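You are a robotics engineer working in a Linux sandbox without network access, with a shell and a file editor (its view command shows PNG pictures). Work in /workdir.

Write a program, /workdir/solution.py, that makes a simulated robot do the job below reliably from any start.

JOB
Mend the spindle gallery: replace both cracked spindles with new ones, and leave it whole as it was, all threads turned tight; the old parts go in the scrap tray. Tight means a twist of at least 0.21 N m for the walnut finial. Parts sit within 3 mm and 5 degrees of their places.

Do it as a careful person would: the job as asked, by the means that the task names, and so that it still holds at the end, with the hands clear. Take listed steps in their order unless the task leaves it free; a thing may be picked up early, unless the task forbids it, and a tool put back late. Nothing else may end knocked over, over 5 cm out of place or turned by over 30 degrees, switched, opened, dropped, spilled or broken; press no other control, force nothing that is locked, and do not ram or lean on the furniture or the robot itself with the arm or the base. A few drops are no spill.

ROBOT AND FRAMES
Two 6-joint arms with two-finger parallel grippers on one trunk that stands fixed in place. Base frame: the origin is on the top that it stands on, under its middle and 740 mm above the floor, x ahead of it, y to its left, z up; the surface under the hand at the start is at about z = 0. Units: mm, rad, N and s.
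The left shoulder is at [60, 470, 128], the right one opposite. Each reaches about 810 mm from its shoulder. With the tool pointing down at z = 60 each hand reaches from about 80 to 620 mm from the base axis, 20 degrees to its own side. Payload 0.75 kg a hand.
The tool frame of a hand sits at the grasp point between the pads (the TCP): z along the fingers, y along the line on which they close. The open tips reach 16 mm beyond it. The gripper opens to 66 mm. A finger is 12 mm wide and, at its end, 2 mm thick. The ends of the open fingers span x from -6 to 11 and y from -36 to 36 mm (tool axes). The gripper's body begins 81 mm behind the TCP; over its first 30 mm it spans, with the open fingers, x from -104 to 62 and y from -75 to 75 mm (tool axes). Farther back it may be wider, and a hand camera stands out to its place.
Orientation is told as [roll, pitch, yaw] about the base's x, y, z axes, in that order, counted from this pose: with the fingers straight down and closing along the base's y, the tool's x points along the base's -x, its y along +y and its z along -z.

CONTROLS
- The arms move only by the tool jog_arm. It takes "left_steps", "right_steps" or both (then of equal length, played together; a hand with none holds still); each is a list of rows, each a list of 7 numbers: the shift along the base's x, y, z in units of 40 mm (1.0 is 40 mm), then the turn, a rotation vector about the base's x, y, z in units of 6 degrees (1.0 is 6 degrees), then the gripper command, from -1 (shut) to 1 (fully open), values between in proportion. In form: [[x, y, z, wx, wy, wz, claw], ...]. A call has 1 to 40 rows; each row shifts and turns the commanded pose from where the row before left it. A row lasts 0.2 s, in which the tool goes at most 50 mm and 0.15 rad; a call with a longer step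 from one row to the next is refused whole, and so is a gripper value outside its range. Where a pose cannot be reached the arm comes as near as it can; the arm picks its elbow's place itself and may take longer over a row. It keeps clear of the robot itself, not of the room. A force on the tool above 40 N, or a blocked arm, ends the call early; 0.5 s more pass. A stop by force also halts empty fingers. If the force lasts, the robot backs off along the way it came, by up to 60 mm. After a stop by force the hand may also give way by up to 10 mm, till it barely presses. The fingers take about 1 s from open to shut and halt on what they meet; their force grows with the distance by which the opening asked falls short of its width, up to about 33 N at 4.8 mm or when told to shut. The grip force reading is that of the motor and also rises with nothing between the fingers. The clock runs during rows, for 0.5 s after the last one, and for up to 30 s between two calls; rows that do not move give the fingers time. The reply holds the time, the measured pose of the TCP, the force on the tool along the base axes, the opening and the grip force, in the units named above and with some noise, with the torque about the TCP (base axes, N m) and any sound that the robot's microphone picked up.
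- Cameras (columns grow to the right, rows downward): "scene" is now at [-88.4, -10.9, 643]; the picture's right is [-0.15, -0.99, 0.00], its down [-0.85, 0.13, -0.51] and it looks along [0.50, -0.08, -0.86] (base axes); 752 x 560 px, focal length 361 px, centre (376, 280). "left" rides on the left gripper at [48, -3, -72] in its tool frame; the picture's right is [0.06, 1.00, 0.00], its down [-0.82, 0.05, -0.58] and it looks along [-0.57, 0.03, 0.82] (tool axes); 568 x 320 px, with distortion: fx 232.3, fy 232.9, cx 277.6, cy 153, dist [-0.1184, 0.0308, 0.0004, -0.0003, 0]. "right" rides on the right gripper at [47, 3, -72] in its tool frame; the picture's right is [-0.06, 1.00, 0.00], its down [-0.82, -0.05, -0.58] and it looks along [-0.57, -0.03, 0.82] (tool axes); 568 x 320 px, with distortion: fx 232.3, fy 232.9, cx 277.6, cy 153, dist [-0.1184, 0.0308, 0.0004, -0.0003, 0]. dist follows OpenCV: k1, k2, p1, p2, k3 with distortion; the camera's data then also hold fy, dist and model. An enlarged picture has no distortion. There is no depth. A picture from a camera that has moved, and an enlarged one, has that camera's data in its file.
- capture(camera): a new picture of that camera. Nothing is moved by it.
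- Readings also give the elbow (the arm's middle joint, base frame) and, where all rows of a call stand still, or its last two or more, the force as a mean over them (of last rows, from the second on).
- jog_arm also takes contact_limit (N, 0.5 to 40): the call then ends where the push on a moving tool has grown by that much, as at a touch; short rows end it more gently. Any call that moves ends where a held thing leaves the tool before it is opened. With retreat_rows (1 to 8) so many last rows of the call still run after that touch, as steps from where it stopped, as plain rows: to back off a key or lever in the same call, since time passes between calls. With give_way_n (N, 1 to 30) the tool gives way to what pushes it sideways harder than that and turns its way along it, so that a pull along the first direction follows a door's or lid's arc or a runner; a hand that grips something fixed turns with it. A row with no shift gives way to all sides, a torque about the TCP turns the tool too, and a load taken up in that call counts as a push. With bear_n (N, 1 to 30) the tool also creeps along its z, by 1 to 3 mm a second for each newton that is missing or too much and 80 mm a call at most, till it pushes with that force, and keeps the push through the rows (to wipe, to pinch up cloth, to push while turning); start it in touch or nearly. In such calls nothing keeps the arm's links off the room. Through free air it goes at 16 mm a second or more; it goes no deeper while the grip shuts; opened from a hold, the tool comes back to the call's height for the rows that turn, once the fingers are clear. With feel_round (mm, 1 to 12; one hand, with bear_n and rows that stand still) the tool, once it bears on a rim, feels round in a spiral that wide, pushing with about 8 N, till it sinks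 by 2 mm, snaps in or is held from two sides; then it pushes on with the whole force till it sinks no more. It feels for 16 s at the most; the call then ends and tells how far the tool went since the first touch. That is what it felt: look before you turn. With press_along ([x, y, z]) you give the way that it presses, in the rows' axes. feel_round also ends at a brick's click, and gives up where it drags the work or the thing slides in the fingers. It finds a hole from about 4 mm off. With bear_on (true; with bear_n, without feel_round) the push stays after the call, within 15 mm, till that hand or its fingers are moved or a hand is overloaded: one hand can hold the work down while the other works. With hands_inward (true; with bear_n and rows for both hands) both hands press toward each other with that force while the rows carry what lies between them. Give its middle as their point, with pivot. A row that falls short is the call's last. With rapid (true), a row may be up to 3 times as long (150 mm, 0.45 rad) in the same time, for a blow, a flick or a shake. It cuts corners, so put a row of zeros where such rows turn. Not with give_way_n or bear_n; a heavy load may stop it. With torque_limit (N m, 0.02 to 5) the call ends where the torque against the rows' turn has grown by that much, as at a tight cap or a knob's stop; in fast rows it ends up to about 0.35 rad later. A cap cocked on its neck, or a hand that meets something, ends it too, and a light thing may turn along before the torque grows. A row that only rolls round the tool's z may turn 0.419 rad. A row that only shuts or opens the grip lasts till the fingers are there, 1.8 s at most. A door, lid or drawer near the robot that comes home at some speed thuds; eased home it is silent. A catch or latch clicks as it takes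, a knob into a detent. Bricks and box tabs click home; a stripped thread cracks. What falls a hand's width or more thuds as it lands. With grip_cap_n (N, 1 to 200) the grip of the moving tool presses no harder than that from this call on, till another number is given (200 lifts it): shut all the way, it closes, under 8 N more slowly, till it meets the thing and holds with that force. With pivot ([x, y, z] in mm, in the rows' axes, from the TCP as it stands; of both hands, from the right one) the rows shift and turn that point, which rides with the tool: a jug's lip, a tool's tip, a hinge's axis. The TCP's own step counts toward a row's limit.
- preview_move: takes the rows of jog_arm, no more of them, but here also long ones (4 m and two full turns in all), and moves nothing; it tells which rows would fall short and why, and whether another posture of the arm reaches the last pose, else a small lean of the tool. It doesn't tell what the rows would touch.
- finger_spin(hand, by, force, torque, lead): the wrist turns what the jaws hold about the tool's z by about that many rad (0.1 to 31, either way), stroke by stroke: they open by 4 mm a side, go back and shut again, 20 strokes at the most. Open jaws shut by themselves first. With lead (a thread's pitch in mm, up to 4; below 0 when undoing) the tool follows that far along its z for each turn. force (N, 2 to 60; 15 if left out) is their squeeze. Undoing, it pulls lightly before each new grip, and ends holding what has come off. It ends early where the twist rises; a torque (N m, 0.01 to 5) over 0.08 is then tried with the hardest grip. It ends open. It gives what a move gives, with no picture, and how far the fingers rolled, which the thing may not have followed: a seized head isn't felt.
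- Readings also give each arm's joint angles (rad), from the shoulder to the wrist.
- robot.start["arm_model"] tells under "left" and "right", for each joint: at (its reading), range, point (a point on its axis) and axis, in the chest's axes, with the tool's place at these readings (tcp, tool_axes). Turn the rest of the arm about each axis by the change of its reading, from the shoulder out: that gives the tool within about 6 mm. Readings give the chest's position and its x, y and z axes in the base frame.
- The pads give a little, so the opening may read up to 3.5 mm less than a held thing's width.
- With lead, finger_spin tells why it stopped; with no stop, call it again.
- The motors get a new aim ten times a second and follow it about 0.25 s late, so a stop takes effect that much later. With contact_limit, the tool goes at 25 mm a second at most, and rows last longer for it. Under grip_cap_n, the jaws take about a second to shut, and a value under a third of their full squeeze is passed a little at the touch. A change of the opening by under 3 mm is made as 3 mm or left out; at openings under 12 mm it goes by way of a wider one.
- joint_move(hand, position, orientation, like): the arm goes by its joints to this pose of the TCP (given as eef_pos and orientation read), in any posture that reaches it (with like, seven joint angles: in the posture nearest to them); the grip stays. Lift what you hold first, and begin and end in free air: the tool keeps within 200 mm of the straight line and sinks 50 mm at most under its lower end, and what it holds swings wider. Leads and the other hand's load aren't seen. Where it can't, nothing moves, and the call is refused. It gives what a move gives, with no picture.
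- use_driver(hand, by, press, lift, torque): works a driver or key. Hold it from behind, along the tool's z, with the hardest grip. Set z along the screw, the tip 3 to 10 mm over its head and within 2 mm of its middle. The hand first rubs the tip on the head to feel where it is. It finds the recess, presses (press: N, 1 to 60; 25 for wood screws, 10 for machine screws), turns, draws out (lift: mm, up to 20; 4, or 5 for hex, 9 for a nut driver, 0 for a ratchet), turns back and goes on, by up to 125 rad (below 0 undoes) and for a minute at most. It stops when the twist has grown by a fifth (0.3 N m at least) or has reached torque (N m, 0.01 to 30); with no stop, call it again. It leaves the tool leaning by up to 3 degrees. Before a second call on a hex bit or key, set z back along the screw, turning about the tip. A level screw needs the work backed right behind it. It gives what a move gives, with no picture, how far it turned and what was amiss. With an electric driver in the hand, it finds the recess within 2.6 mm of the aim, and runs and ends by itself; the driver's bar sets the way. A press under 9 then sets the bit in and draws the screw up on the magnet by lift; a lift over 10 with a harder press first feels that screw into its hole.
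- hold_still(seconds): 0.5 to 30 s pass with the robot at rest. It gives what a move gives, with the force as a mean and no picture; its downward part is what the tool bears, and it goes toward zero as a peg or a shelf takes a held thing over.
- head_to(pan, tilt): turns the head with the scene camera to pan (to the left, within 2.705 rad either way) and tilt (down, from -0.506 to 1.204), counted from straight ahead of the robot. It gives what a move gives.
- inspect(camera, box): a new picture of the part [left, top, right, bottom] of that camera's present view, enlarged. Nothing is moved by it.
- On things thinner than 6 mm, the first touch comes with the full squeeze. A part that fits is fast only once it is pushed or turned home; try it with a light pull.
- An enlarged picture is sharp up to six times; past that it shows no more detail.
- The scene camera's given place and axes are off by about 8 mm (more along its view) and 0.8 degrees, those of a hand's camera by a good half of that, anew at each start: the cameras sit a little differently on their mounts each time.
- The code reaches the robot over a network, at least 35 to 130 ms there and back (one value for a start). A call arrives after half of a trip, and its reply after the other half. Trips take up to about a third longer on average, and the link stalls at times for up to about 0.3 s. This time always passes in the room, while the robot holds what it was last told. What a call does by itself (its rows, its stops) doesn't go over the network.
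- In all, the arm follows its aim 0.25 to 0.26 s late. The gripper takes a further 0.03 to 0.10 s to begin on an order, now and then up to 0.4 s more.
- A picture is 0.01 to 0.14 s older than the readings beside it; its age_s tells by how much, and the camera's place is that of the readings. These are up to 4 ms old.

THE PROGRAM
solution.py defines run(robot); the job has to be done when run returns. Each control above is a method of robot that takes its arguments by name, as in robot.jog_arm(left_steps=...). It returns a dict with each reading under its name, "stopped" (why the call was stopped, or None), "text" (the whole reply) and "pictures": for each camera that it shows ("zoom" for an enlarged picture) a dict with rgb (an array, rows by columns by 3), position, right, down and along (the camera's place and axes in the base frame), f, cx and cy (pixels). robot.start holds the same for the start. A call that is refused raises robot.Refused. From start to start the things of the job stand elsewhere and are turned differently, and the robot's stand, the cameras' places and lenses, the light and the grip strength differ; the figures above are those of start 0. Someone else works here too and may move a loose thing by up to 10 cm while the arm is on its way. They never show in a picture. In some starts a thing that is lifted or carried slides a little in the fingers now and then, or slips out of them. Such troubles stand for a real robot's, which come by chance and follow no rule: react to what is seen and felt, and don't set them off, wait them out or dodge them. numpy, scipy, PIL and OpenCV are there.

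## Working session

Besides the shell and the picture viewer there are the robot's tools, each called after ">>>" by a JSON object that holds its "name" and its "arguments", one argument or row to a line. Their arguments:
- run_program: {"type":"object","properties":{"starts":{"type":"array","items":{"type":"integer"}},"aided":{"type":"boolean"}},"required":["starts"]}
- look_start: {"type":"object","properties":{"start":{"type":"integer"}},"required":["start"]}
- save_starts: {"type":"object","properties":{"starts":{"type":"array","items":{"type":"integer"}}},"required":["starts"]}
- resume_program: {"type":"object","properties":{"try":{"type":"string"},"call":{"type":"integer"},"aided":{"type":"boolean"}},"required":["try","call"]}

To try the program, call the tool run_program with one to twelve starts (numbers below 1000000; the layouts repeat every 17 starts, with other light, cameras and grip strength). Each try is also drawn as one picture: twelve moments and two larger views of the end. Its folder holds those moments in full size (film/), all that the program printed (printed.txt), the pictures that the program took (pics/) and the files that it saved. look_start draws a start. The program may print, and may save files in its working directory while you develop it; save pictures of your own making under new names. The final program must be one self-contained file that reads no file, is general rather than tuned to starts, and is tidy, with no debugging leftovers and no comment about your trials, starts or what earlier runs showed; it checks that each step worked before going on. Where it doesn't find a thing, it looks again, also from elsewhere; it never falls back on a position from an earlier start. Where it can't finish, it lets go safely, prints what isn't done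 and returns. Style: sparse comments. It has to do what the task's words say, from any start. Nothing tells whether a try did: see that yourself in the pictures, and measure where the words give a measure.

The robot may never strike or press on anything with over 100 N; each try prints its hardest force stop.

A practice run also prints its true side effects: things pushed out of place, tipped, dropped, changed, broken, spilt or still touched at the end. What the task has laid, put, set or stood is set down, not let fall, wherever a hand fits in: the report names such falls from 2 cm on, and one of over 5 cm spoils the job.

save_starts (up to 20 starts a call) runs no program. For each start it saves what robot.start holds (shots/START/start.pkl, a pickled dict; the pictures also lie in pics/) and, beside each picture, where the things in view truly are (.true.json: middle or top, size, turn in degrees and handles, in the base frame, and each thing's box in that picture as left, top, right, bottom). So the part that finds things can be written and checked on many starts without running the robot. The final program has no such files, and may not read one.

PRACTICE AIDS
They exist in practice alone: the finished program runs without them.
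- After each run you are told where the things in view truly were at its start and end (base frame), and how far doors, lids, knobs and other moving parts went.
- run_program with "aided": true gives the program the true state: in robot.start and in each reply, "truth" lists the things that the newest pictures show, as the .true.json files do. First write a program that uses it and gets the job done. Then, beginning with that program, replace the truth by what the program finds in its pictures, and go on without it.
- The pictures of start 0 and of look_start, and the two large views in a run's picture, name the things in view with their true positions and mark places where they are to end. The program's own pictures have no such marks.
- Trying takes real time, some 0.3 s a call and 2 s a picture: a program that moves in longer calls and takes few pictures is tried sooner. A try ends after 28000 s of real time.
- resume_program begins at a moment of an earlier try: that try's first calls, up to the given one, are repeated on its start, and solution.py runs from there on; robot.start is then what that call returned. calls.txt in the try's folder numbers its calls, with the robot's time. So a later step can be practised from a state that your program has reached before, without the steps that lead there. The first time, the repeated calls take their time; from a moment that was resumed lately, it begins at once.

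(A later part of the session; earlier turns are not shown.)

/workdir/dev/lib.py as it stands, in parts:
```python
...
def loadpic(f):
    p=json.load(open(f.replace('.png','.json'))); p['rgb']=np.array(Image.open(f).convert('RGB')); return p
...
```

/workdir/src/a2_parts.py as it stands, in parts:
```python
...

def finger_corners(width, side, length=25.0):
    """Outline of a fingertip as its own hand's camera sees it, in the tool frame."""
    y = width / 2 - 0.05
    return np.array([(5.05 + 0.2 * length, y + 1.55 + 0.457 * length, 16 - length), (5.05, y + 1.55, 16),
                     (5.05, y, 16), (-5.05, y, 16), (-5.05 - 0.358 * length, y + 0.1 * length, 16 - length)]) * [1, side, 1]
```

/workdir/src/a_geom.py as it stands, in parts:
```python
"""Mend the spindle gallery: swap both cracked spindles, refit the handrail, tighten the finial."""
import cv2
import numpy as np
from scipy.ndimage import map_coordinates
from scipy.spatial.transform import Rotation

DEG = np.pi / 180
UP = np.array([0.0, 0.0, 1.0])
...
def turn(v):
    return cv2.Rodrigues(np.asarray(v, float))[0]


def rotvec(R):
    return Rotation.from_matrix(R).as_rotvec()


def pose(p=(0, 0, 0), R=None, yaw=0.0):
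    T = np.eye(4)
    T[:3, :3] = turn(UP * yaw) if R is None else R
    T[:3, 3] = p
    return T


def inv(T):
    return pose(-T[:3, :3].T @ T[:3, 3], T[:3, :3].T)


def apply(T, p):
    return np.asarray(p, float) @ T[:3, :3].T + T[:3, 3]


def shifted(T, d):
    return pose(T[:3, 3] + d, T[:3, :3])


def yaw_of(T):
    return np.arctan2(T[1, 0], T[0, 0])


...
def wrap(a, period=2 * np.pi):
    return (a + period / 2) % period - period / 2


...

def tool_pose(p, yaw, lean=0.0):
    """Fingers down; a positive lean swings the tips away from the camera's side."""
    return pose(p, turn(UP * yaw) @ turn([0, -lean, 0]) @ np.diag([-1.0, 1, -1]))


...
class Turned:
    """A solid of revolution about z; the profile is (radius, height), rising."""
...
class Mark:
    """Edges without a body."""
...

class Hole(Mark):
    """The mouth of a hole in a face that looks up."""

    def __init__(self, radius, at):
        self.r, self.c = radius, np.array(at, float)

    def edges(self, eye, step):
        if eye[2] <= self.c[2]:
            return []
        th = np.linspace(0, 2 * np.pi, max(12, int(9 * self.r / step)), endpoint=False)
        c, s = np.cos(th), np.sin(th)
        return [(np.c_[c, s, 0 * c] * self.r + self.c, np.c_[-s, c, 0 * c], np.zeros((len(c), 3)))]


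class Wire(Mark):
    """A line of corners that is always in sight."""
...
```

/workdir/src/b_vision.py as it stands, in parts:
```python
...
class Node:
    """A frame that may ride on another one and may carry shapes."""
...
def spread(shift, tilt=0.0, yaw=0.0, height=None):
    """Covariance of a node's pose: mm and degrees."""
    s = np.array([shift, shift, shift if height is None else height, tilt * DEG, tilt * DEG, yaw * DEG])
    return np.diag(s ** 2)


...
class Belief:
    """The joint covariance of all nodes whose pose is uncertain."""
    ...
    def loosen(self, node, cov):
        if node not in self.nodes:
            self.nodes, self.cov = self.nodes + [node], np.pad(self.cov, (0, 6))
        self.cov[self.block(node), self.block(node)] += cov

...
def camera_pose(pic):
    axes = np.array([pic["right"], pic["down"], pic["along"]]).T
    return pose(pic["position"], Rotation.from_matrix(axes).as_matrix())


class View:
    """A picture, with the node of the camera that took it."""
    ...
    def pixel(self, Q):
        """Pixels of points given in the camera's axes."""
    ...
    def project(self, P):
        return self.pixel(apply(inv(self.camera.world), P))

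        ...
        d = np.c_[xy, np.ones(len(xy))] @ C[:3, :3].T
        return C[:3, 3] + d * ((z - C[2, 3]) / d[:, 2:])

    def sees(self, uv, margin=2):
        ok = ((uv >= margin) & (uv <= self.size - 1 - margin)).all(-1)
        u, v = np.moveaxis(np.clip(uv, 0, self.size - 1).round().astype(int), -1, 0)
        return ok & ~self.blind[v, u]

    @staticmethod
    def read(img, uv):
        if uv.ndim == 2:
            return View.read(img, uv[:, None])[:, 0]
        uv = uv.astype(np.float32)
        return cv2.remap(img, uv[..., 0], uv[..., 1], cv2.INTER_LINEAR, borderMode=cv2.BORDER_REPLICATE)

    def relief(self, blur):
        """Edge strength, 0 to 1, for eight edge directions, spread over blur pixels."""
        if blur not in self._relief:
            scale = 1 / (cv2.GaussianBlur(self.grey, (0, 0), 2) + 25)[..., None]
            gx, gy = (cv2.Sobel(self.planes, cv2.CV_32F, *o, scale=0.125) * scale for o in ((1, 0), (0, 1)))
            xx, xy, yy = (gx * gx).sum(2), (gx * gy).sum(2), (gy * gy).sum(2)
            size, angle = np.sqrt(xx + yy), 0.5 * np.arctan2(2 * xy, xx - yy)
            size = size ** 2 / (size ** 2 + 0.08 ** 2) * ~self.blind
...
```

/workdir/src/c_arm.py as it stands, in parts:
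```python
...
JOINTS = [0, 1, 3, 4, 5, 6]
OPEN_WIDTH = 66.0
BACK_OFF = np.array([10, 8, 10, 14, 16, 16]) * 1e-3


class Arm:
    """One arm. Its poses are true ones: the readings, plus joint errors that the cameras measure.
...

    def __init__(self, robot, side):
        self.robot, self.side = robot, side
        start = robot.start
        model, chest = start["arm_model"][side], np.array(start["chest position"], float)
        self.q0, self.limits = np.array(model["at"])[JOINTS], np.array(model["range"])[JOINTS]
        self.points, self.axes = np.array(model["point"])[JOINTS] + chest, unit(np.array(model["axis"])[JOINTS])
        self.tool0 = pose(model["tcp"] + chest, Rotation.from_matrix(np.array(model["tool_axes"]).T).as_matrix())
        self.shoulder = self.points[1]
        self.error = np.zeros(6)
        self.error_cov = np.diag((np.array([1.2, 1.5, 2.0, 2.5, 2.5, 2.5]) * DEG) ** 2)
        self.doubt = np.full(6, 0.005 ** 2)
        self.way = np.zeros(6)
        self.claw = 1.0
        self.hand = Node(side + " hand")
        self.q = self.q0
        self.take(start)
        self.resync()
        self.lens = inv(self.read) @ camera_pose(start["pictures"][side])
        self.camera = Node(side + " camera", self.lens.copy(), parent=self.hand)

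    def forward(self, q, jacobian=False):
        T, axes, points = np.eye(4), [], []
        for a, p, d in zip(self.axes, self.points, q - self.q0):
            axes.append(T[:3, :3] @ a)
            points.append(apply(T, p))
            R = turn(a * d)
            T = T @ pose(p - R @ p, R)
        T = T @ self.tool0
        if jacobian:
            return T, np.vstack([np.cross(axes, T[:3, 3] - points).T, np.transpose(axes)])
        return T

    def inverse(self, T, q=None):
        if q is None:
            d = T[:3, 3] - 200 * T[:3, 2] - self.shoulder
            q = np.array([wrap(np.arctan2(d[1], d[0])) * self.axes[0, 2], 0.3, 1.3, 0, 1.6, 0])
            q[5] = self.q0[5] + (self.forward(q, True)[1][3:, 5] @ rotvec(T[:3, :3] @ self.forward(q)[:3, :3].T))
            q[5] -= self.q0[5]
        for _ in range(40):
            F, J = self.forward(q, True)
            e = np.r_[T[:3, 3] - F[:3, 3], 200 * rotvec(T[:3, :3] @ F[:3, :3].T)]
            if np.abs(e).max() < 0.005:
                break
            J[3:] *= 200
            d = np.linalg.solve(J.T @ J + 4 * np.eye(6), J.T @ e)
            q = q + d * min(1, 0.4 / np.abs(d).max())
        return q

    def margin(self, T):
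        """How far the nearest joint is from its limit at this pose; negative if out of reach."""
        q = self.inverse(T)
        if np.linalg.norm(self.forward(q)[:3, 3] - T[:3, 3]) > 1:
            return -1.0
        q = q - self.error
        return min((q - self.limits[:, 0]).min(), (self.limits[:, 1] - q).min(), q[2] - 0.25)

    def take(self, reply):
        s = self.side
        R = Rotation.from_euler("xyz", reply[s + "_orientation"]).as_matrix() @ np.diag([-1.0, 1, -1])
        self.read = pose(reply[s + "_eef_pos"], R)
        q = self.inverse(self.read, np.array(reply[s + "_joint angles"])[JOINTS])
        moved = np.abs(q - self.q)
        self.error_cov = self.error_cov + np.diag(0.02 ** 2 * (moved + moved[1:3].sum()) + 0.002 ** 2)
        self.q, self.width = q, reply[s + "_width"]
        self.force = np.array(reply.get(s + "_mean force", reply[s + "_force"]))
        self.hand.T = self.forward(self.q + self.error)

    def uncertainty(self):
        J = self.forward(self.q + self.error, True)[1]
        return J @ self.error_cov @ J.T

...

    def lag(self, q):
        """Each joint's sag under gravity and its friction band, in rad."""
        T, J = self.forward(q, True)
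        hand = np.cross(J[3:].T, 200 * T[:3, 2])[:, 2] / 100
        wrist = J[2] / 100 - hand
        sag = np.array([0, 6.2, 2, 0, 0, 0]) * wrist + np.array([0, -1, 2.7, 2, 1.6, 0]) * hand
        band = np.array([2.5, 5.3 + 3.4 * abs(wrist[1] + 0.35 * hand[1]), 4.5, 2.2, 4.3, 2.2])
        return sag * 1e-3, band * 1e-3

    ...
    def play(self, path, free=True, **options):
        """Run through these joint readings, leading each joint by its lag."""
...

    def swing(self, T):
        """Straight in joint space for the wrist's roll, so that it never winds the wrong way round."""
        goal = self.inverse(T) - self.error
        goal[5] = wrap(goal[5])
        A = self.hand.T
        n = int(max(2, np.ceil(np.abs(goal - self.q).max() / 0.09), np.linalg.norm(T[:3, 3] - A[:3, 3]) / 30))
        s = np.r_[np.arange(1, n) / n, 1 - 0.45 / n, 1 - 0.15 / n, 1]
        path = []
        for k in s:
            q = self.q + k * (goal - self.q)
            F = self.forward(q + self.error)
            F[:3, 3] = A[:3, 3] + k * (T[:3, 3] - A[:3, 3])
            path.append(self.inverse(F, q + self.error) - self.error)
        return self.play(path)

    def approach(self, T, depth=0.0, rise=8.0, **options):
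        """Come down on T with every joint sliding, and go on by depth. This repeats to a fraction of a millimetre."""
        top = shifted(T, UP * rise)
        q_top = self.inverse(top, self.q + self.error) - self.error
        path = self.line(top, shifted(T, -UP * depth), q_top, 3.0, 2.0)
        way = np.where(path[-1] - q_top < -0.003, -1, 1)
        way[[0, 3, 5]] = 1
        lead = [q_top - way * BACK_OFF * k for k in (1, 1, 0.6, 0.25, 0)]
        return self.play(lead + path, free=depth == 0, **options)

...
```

View /tmp/a.png

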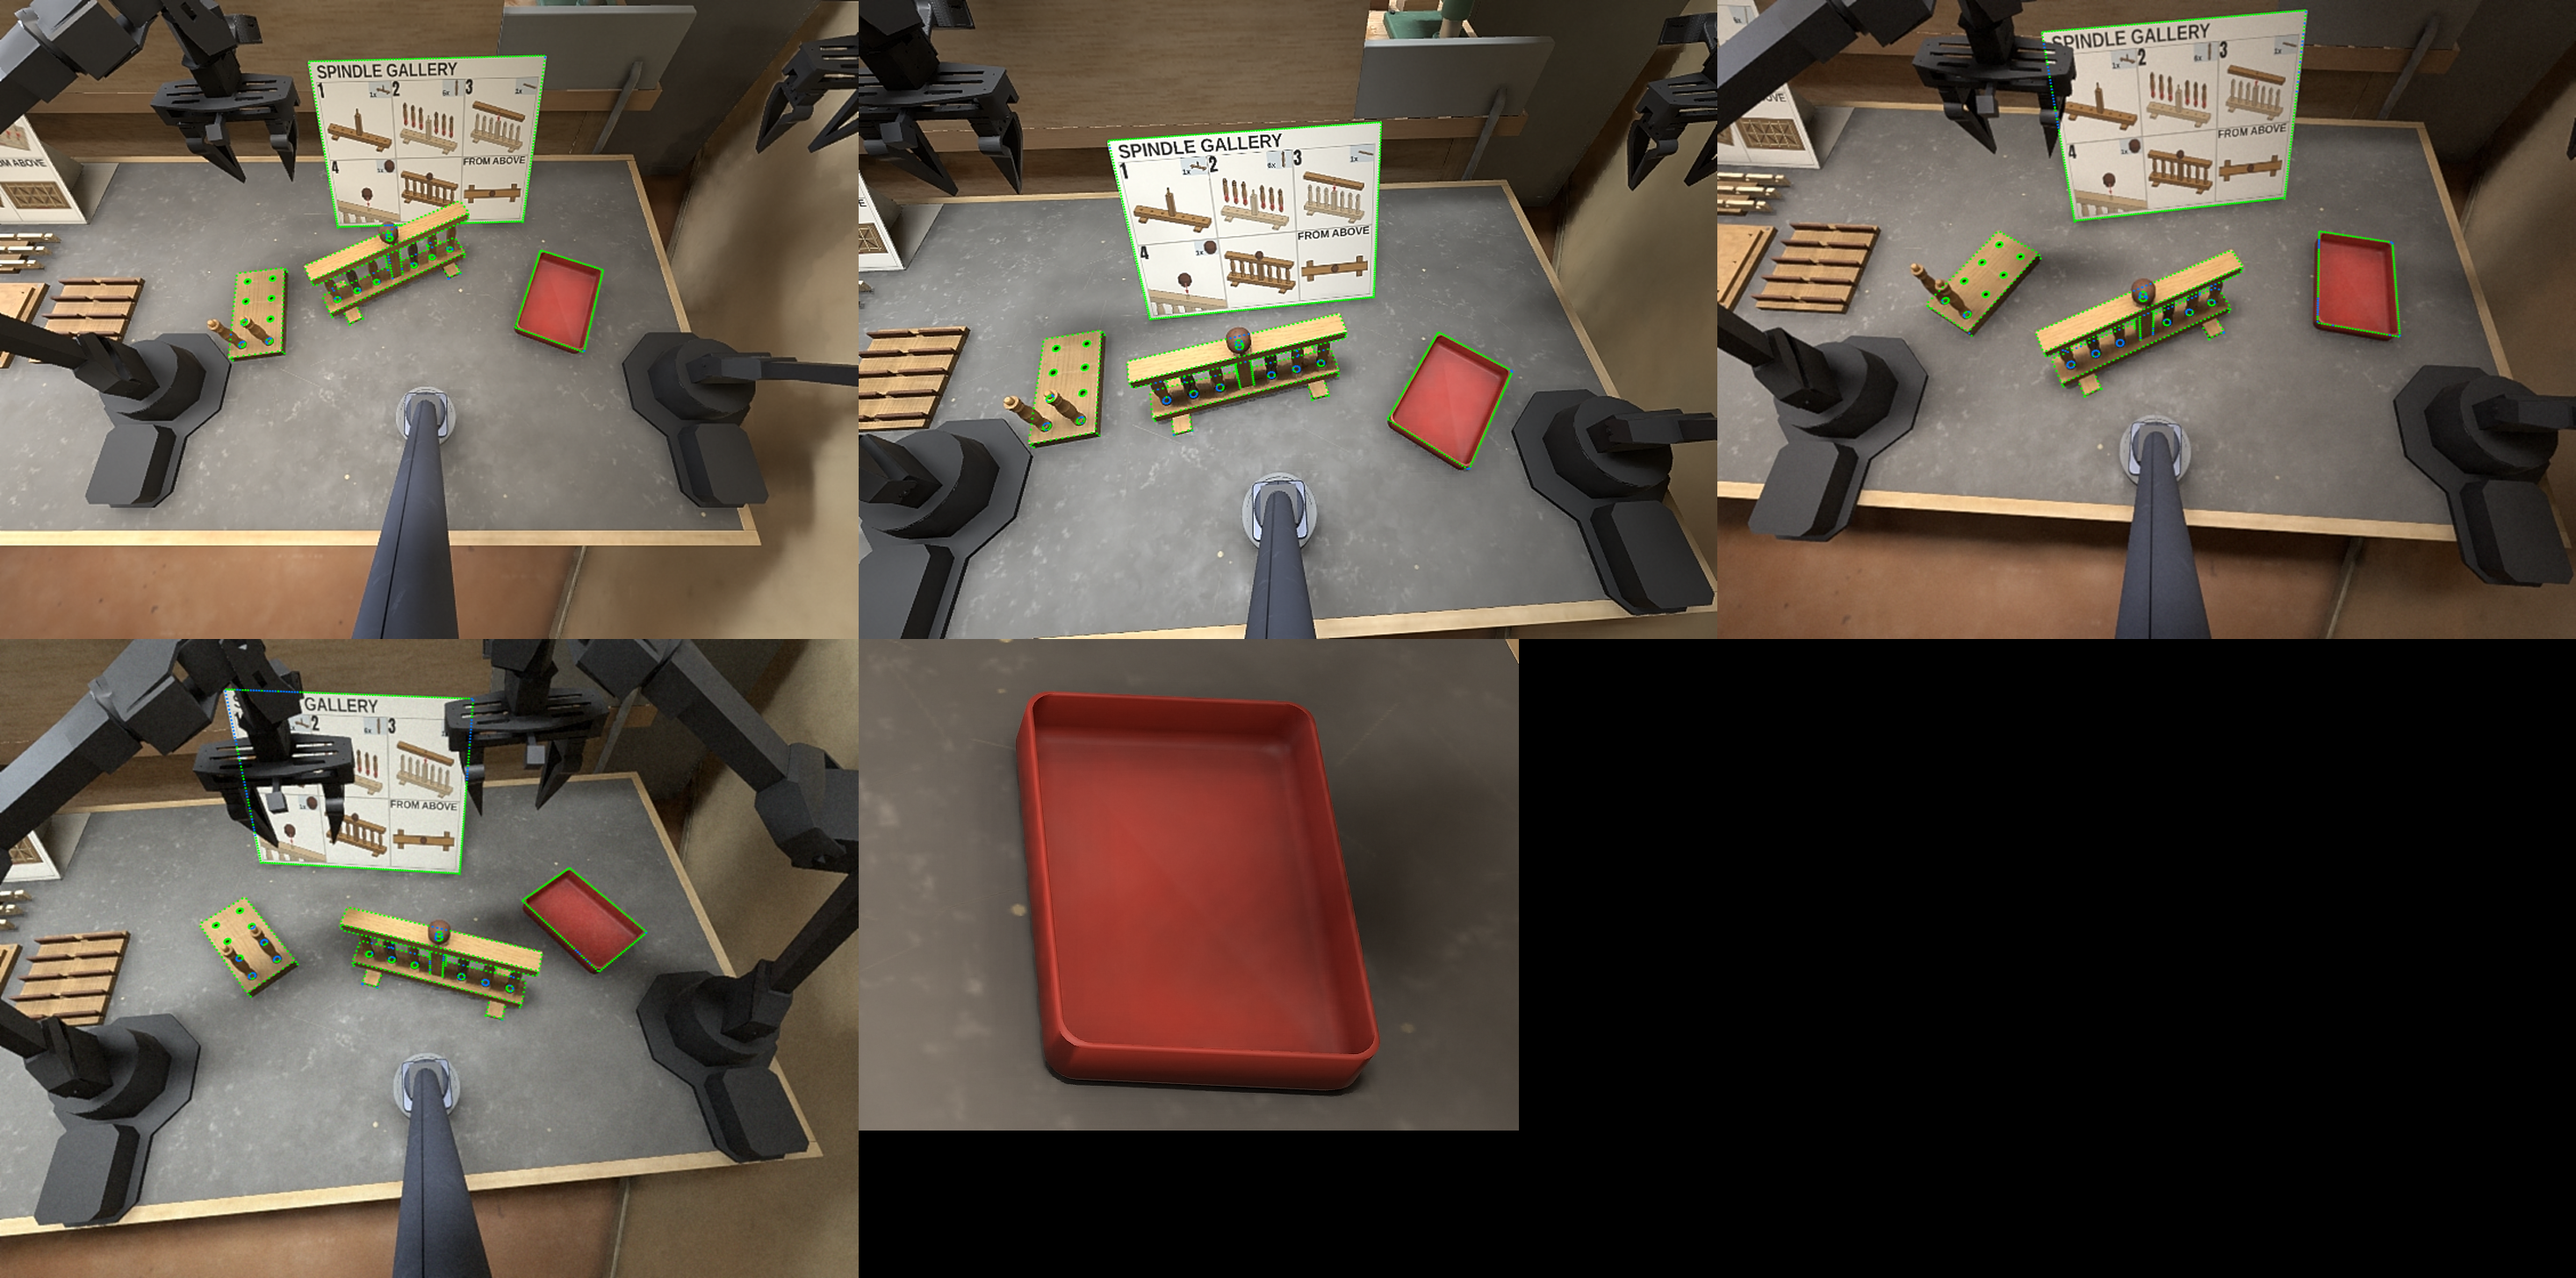

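```bash
cd /workdir; python3 - <<'E'
s=open('src/a_geom.py').read()
s=s.replace('''class Hole(Mark):''','''class Bulk(Box):
    """A body to keep clear of, without edges."""

    hides = Mark.hides

    def edges(self, eye, step):
        return []


class Hole(Mark):''')
s=s.replace('''def tool_pose(''','''def ramp(x, low, high):
    return np.clip((x - low) / (high - low), 0, 1)


def grid(*axes):
    return np.stack(np.meshgrid(*axes, indexing="ij"), -1).reshape(-1, len(axes))


def tool_pose(''')
s=s.replace("from scipy.ndimage import map_coordinates\n","")
open('src/a_geom.py','w').write(s)
s=open('src/a2_parts.py').read()
a=s.index('\n\ndef finger_corners')
s=s[:a]+'''TRAY = [Wire([(x, -85, 30), (x, 85, 30)]) for x in (-65, 65)] + [Wire([(-55, y, 30), (55, y, 30)]) for y in (-95, 95)]
TRAY += [Bulk((x, 0, 15), (5, 190, 30)) for x in (-62.5, 62.5)] + [Bulk((0, y, 15), (130, 5, 30)) for y in (-92.5, 92.5)]
LEAFLET_FACE = [(-210, -91, 0), (210, -91, 0), (210, 57, 265), (-210, 57, 265)]
LEAFLET = [Wire(LEAFLET_FACE + LEAFLET_FACE[:1])]
LEAFLET += [Bulk((0, 2.5 + 7.4 * k, 13.25 * (k + 1)), (420, 187 - 14.8 * k, 26.5 * (k + 1))) for k in range(10)]
STAND = [Turned([(58, 0), (58, 50), (36, 80), (36, 660)])]
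STAND += [Turned([(135, 0), (135, 15), (90, 16), (90, 170)], (60, y, 0)) for y in (-470, 470)]


def rectangle(length, width, z):
    return [(-length / 2, -width / 2, z), (length / 2, -width / 2, z), (length / 2, width / 2, z), (-length / 2, width / 2, z)]


def finger_corners(width, side, length=25.0):
    """Outline of a fingertip as its own hand's camera sees it, in the tool frame."""
    y = width / 2 - 0.05
    return np.array([(8.05 + 0.2 * length, y + 1.55 + 0.457 * length, 16 - length), (8.05, y + 1.55, 16), (8.05, y, 16),
                     (-2.05, y, 16), (-2.05 - 0.358 * length, y + 0.1 * length, 16 - length)]) * [1, side, 1]


def frustum(near, far, count):
    """Points that fill the space between two rectangles, each given as x0, x1, y0, y1, z."""
    a, b, c = grid(*(np.linspace(0, 1, n) for n in count)).T
    x0, x1, y0, y1, z = (np.outer(1 - c, near) + np.outer(c, far)).T
    return np.c_[x0 + a * (x1 - x0), y0 + b * (y1 - y0), z]


def hand_parts(width):
    """Point clouds in the tool frame: two fingertips, their roots, the body, the camera and the wrist."""
    y = width / 2
    tip, knuckle, root = (-6, 9, y, y + 2, 16), (-16, 16, y, y + 20, -22), (-34, 28, y, y + 42, -81)
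    parts = [frustum(a, b, (4, 2, 6)) * [1, s, 1] for a, b in ((tip, knuckle), (knuckle, root)) for s in (1, -1)]
    return parts + [frustum((-104, 62, -75, 75, -81), (-104, 62, -75, 75, -130), (9, 8, 2)),
                    frustum((35, 70, -24, 24, -58), (35, 85, -24, 24, -110), (3, 3, 2)),
                    frustum((-45, 45, -45, 45, -130), (-45, 45, -45, 45, -240), (3, 3, 4))]
'''
open('src/a2_parts.py','w').write(s)

s=open('src/b_vision.py').read()
s=s.replace('''    @staticmethod
    def read(img, uv):
        if uv.ndim == 2:
            return View.read(img, uv[:, None])[:, 0]
        uv = uv.astype(np.float32)
        return cv2.remap(img, uv[..., 0], uv[..., 1], cv2.INTER_LINEAR, borderMode=cv2.BORDER_REPLICATE)
''','''    def cover(self, polygon, margin=3):
        """Mark a polygon of pixels as hidden by the robot."""
        mask = np.zeros(self.blind.shape, np.uint8)
        cv2.fillPoly(mask, [np.clip(polygon, -2e4, 2e4).round().astype(np.int32)], 1)
        self.blind |= cv2.dilate(mask, np.ones((2 * margin + 1,) * 2, np.uint8)) > 0

    def cover_hull(self, P):
        Q = apply(inv(self.camera.world), P)
        if (Q[:, 2] > 30).sum() > 2:
            self.cover(cv2.convexHull(self.pixel(Q[Q[:, 2] > 30]).astype(np.float32))[:, 0])

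    @staticmethod
    def read(img, uv):
        line = uv.reshape(-1, 2).astype(np.float32)
        maps = np.pad(line, ((0, -len(line) % 512 or 512), (0, 0))).reshape(-1, 512, 2)
        out = cv2.remap(img, maps, None, cv2.INTER_LINEAR, borderMode=cv2.BORDER_REPLICATE)
        return out.reshape(-1, *img.shape[2:])[:len(line)].reshape(uv.shape[:-1] + img.shape[2:])

    def tint(self, name):
        """How well each pixel has a colour, 0 to 1, judged against the grey bench top."""
        uv = self.project(grid(np.arange(80, 480, 10.0), np.arange(-380, 380, 10.0), [0.0]))
        top = self.read(self.smooth, uv[self.sees(uv)]) + 4
        top = top[(np.ptp(top, axis=1) < 0.3 * top.max(1, initial=0)) & (top.min(1, initial=255) > 50)]
        r, g, b = cv2.split(np.log((self.smooth + 4) / (np.median(top, 0) if len(top) > 20 else 130)).astype(np.float32))
        red = ramp(r - 2 * g + b, 0.3, 0.5)
        wood = ramp(r - b, 0.18, 0.35) * (1 - red) * ramp(r, -1.6, -1.2)
        return {"red": red, "wood": wood, "pale": ramp(g, -0.3, 0.15) * (1 - wood) * (1 - red),
                "grey": ramp(g, -0.9, -0.6) * (1 - wood) * (1 - red)}[name]
''')
s+='''

def sweep(view, patch, colour, centres, yaws, count=4):
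    """The likeliest poses on the bench for a flat four-cornered patch of this colour."""
    patch, tint, maps = np.array(patch, float), view.tint(colour), view.relief(4)
    a, b = grid(np.linspace(0.1, 0.9, 5), np.linspace(0.2, 0.8, 3)).T
    inner = patch[0] + np.outer(a, patch[1] - patch[0]) + np.outer(b, patch[3] - patch[0])
    uv = view.project(centres + UP * patch[:, 2].mean())
    centres = centres[view.sees(uv) & (view.read(cv2.blur(tint, (7, 7)), uv) > 0.25)]
    found = []
    for yaw in yaws:
        T = pose(yaw=yaw)
        inside = view.read(tint, view.project(centres[:, None] + apply(T, inner))).mean(1)
        c, inside = centres[inside > 0.45], inside[inside > 0.45]
        corners = view.project(c[:, None] + apply(T, patch))
        side = np.roll(corners, -1, 1) - corners
        q = corners[:, :, None] + side[:, :, None] * np.linspace(0.08, 0.92, 7)[:, None]
        k = np.round(np.arctan2(side[..., 0], -side[..., 1]) * 8 / np.pi).astype(int)[..., None] % 8
        u, v = np.moveaxis(np.clip(q, 0, view.size - 1).round().astype(int), -1, 0)
        edges = np.where(view.sees(q), maps[k, v, u], 0.25).mean(2)
        score = np.sqrt(inside) * (edges + 0.1).prod(1) ** 0.25
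        found += [(score[i], c[i], yaw) for i in np.argsort(-score)[:12]]
    best = []
    for _, c, yaw in sorted(found, key=lambda f: -f[0]):
        if all(np.linalg.norm(c - T[:3, 3]) > 20 or abs(wrap(yaw - yaw_of(T))) > 0.3 for T in best):
            best.append(pose(c, yaw=yaw))
    return best[:count]
'''
open('src/b_vision.py','w').write(s)
E
cd dev; cat > an12.py <<'E'
from lib import *
for s in range(17):
    p=loadpic(f'/workdir/shots/{s}/pics/000_scene.png'); T=json.load(open(f'/workdir/shots/{s}/pics/000_scene.true.json'))['things']
    d={t['name']:t for t in T if 'centre' in t}
    eye=Node('eye',camera_pose(p)); v=View(p,eye)
    C=grid(np.arange(80,560,5.),np.arange(-450,450,5.),[0.]); Y=np.arange(-180,0,4)*DEG
    print(s,end=' ')
    for n,patch,col,c,y,off in (('oak rail base',rectangle(300,32,144),'wood',C,Y,0),('spindle holder',rectangle(184,96,22),'wood',C,Y,90),('scrap tray',rectangle(130,190,30),'red',C,Y,0),('leaflet',LEAFLET_FACE,'pale',grid(np.arange(380,760,8.),np.arange(-250,250,8.),[0.]),np.arange(-135,-45,3)*DEG,0)):
        t=time.time(); r=sweep(v,patch,col,c,y)
        if n not in d: print(n[-6:],r[0][:2,3],end=' | '); continue
        e=[(np.linalg.norm(T[:2,3]-d[n]['centre'][:2]),wrap(yaw_of(T)/DEG-d[n]['yaw']-off,180)) for T in r]
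        k=[i for i,x in enumerate(e) if x[0]<40 and abs(x[1])<10]
        print(n[-6:],k[:1],np.round(e[k[0] if k else 0]),'%.1fs'%(time.time()-t),end=' | ')
    print()
E
python3 an12.py
```

```text
0 l base [0] [15. -1.] 0.4s | holder [0] [21.  0.] 0.3s | p tray [0] [18. -2.] 0.1s | eaflet [0] [25.  1.] 0.1s | 
1 l base [0] [7. 0.] 0.4s | holder [0] [8. 1.] 0.3s | p tray [0] [10.  0.] 0.2s | eaflet [0] [ 8. -5.] 0.1s | 
2 l base [0] [6. 0.] 0.5s | holder [0] [ 1. -2.] 0.3s | p tray [0] [2. 1.] 0.1s | eaflet [0] [6. 0.] 0.1s | 
3 l base [0] [6. 2.] 0.7s | holder [0] [9. 0.] 0.4s | p tray [0] [4. 0.] 0.1s | eaflet [0] [ 3. -2.] 0.2s | 
4 l base [0] [10.  2.] 0.5s | holder [0] [14.  0.] 0.3s | p tray [0] [9. 0.] 0.1s | eaflet [0] [13. -1.] 0.2s | 
5 l base [0] [12.  2.] 0.5s | holder [0] [15.  0.] 0.3s | p tray [0] [11.  2.] 0.1s | eaflet [0] [12. -1.] 0.1s | 
6 l base [0] [15.  1.] 0.5s | holder [0] [10.  1.] 0.3s | p tray [0] [22. -1.] 0.1s | eaflet [0] [21.  0.] 0.1s | 
7 l base [0] [13.  0.] 0.5s | holder [0] [17.  0.] 0.3s | p tray [0] [13. -1.] 0.1s | eaflet [0] [18. -3.] 0.2s | 
8 l base [0] [ 5. -1.] 0.5s | holder [0] [8. 0.] 0.3s | p tray [0] [ 4. -0.] 0.1s | eaflet [0] [22. -7.] 0.1s | 
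9 l base [0] [ 4. -2.] 0.5s | holder [0] [11.  1.] 0.3s | p tray [0] [ 2. -1.] 0.1s | eaflet [0] [17.  5.] 0.1s | 
10 l base [0] [ 9. -1.] 0.5s | holder [0] [13.  2.] 0.4s | p tray [0] [2. 2.] 0.1s | eaflet [1] [30.  0.] 0.1s | 
11 l base [0] [10. -2.] 0.5s | holder [0] [15.  0.] 0.3s | p tray [0] [6. 1.] 0.1s | eaflet [0] [13. -3.] 0.1s | 
12 l base [0] [13. -1.] 0.5s | holder [0] [11.  1.] 0.3s | p tray [ 170. -200.] | eaflet [636. 118.] | 
13 l base [0] [15.  2.] 0.5s | holder [0] [21.  1.] 0.2s | p tray [0] [18.  0.] 0.1s | eaflet [516.  14.] | 
14 l base [0] [5. 1.] 0.5s | holder [0] [11.  1.] 0.3s | p tray [0] [9. 2.] 0.1s | eaflet [0] [13.  1.] 0.2s | 
15 l base [0] [13.  3.] 0.5s | holder [0] [7. 0.] 0.3s | p tray [0] [6. 0.] 0.1s | eaflet [0] [23. -1.] 0.1s | 
16 l base [0] [2. 2.] 0.4s | holder [0] [2. 0.] 0.3s | p tray [0] [9. 1.] 0.1s | eaflet [0] [18. -2.] 0.2s | 
```

```bash
cd /workdir; python3 - <<'E'
s=open('src/c_arm.py').read()
s=s.replace('''BACK_OFF = np.array([10, 8, 10, 14, 16, 16]) * 1e-3

''','''BACK_OFF = np.array([15, 12, 15, 21, 24, 24]) * 1e-3


class Hand(Node):
    """The true tool frame. Its parameters are the errors of the joint readings."""

    def __init__(self, arm):
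        super().__init__(arm.side + " hand")
        self.arm, self.error = arm, np.zeros(6)

    def basis(self):
        return self.arm.forward(self.arm.q + self.error, True)[1]

    def nudge(self, d):
        self.error = self.error + d
        self.T = self.arm.forward(self.arm.q + self.error)

''')
s=s.replace('''    def __init__(self, robot, side):
        self.robot, self.side = robot, side
''','''    def __init__(self, robot, side, belief):
        self.robot, self.side, self.belief = robot, side, belief
''')
s=s.replace('''        self.error = np.zeros(6)
        self.error_cov = np.diag((np.array([1.2, 1.5, 2.0, 2.5, 2.5, 2.5]) * DEG) ** 2)
''','')
s=s.replace('''        self.hand = Node(side + " hand")
        self.q = self.q0
''','''        self.hand, self.q = Hand(self), self.q0
        belief.loosen(self.hand, np.diag(np.array([1.0, 1.2, 1.5, 2.0, 2.0, 2.0]) * DEG) ** 2)
''')
s=s.replace('''parent=self.hand)

''','''parent=self.hand)
        belief.loosen(self.camera, spread(5, 0.45, 0.45))

    @property
    def error(self):
        return self.hand.error

''',1)
a=s.index('    def inverse(self');b=s.index('        for _ in range(40):')
s=s[:a]+'''    def seed(self, T):
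        """Joint angles near this pose, with the elbow up and the wrist unflipped."""
        d = T[:3, 3] - 200 * T[:3, 2] - self.shoulder
        azimuth = np.arctan2(d[1], d[0])
        x, y, z = T[:3, 2] @ turn(UP * azimuth)
        q = np.array([azimuth * self.axes[0, 2], 0.3, 1.2, 0, np.arctan2(-z, x), 0])
        F = self.forward(q, True)
        q[5] = F[1][3:, 5] @ rotvec(T[:3, :3] @ F[0][:3, :3].T)
        return q

    def inverse(self, T, q=None):
        q = self.seed(T) if q is None else q
'''+s[b:]
a=s.index('    def margin(self');b=s.index('    def take(self')
s=s[:a]+'''    def solve(self, T):
        """The joint readings for this pose, or None if it is not comfortably within reach."""
        if np.linalg.norm(T[:3, 3] - 200 * T[:3, 2] - self.shoulder) > WRIST_REACH:
            return None
        q = self.inverse(T)
        if np.linalg.norm(self.forward(q)[:3, 3] - T[:3, 3]) > 1:
            return None
        q = q - self.error
        q[5] = wrap(q[5])
        return q if self.margin(q) > 0.05 else None

    def margin(self, q):
        """How far the nearest joint is from a limit or from an awkward posture."""
        return min((q - self.limits[:, 0]).min(), (self.limits[:, 1] - q).min(), q[1] + 0.7, q[2] - 0.15, q[4] - 0.15)

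    def azimuth(self, p):
        return np.arctan2(p[1] - self.shoulder[1], p[0] - self.shoulder[0])

    def parts(self, q=None, width=None):
        """Point clouds of the hand's parts, the forearm and the upper arm."""
        q = (self.q if q is None else q) + self.error
        T = self.forward(q)
        elbow = self.forward(q, links=2)
        ends = [apply(T, [0, 0, -200]), apply(elbow, self.points[2]), self.shoulder + 0.0]
        ends[2] = 0.4 * ends[1] + 0.6 * ends[2]
        ball = 45 * np.vstack([np.eye(3), -np.eye(3)])
        links = [(np.linspace(a, b, 7)[:, None] + ball).reshape(-1, 3) for a, b in zip(ends, ends[1:])]
        return [apply(T, P) for P in hand_parts(round(self.width if width is None else width))] + links

'''+s[b:]
s=s.replace('''    def forward(self, q, jacobian=False):
        T, axes, points = np.eye(4), [], []
        for a, p, d in zip(self.axes, self.points, q - self.q0):
''','''    def forward(self, q, jacobian=False, links=6):
        T, axes, points = np.eye(4), [], []
        for a, p, d in zip(self.axes[:links], self.points, q - self.q0):
''').replace('''        T = T @ self.tool0
''','''        T = T @ self.tool0 if links == 6 else T
''')
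s=s.replace('''        self.error_cov = self.error_cov + np.diag(0.02 ** 2 * (moved + moved[1:3].sum()) + 0.002 ** 2)
''','''        self.belief.loosen(self.hand, np.diag(0.003 ** 2 * (moved + moved[1:3].sum()) + 0.0005 ** 2))
''')
a=s.index('    def uncertainty(self');b=s.index('    def lag(self')
s=s[:a]+s[b:]
a=s.index('    def swing(self');b=s.index('    def approach(self')
s=s[:a]+'''    def swing(self, *goals, **options):
        """Through these joint readings on straight lines in joint space."""
        path = [self.q]
        for q in goals:
            a = path[-1]
            n = max(1, int(np.ceil((np.abs(q - a) / [0.07, 0.07, 0.1, 0.11, 0.11, 0.12]).max())))
            s = np.arange(1, n + 1) / n if q is not goals[-1] else np.r_[np.arange(1, n) / n, 1 - 0.45 / n, 1 - 0.15 / n, 1]
            path += [a + k * (q - a) for k in s]
        return self.play(path[1:], **options)

'''+s[b:]
s=s.replace("self.line(top, shifted(T, -UP * depth), q_top, 3.0, 2.0)","self.line(top, shifted(T, -UP * depth), q_top, 1.5, 1.5)").replace("(1, 1, 0.6, 0.25, 0)","(1, 1, 0.8, 0.6, 0.4, 0.2, 0)")
s=s.replace("OPEN_WIDTH = 66.0\n","OPEN_WIDTH, WRIST_REACH = 66.0, 594.0\n")
open('src/c_arm.py','w').write(s)
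s=open('src/a2_parts.py').read()
s=s.replace("def hand_parts(width):","@functools.lru_cache(None)\ndef hand_parts(width):")
open('src/a2_parts.py','w').write(s)
s=open('src/a_geom.py').read()
s=s.replace("import cv2\n","import functools\n\nimport cv2\n")
open('src/a_geom.py','w').write(s)
E
cd dev; cat > /tmp/l.py <<'E'
import sys; sys.path.insert(0,'/workdir/dev')
from lib import *
class Rb: pass
rb=Rb(); rb.start=pickle.load(open('/workdir/shots/0/start.pkl','rb'))
rng=np.random.default_rng(0)
for side in ('left','right'):
    a=Arm(rb,side,Belief()); print(a.axes,a.points,a.limits.T,a.q0,a.shoulder)
    print(apply(a.forward(a.q,links=2),a.points[2]),rb.start[side+'_elbow'])
    n=0;t=time.time();its=[]
    for i in range(300):
        p=np.array([rng.uniform(150,420),rng.uniform(-300,300),rng.uniform(20,260)]); T=tool_pose(p,a.azimuth(p)+rng.uniform(-2.5,2.5),rng.uniform(-20,50)*DEG)
        if np.linalg.norm(T[:3, 3] - 200 * T[:3, 2] - a.shoulder) > 590: continue
        q=a.solve(T); its.append(q is not None)
        if q is None: print('fail',p.round(),a.inverse(T))
    print(np.mean(its),len(its),time.time()-t)
E
python3 /tmp/l.py
```

```text
[[ 0.    0.   -1.  ]
 [ 0.87  0.5   0.  ]
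 [ 0.87  0.5   0.  ]
 [-0.47  0.82 -0.34]
 [ 0.87  0.5   0.  ]
 [ 0.01 -0.01  1.  ]] [[ 59.9 469.9  79.9]
 [ 59.9 469.9 127.9]
 [135.4 337.8 393.2]
 [228.6 174.6 461.7]
 [275.2  93.  496. ]
 [274.6  94.  391.2]] [[-3.05 -1.82  0.03 -3.05 -1.83 -3.05]
 [ 3.05  1.22  3.11  3.05  2.2   3.05]] [ 1.05  0.32  0.9  -0.    1.93  1.05] [ 59.9 469.9 127.9]
[135.38 337.96 393.28] [134.8, 338.0, 392.9]
fail [313. 277.  37.] [ 0.65 -0.15  2.57  0.    0.15 -0.  ]
fail [199. 278. 212.] [ 0.85 -0.83  2.41  0.14  0.93 -0.24]
fail [415. 206. 122.] [ 0.82  0.84  0.83 -0.5   2.17  2.44]
fail [322. 205.  89.] [ 0.85 -0.16  2.45 -0.89  0.15  1.01]
0.9770114942528736 174 0.1979825496673584
[[ 0.    0.    1.  ]
 [-0.86  0.5   0.  ]
 [-0.86  0.5   0.  ]
 [ 0.48  0.83  0.28]
 [-0.86  0.5   0.  ]
 [-0.01 -0.01 -1.  ]] [[  59.9 -470.1   79.9]
 [  59.9 -470.1  127.9]
 [ 118.1 -370.4  411.2]
 [ 214.9 -204.8  467.8]
 [ 263.3 -122.   496.1]
 [ 262.7 -122.9  391.3]] [[-3.05 -1.82  0.03 -3.05 -1.83 -3.05]
 [ 3.05  1.22  3.11  3.05  2.2   3.05]] [1.04 0.19 1.09 0.   1.87 1.04] [  59.9 -470.1  127.9]
[ 118.33 -369.98  411.  ] [117.9, -370.1, 411.1]
fail [ 191. -122.  256.] [ 1.42  0.36  1.12 -0.48  2.16  2.31]
fail [276. -83. 146.] [ 1.25  0.79  0.82 -0.52  2.17  2.38]
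0.9887005649717514 177 0.1995081901550293
```

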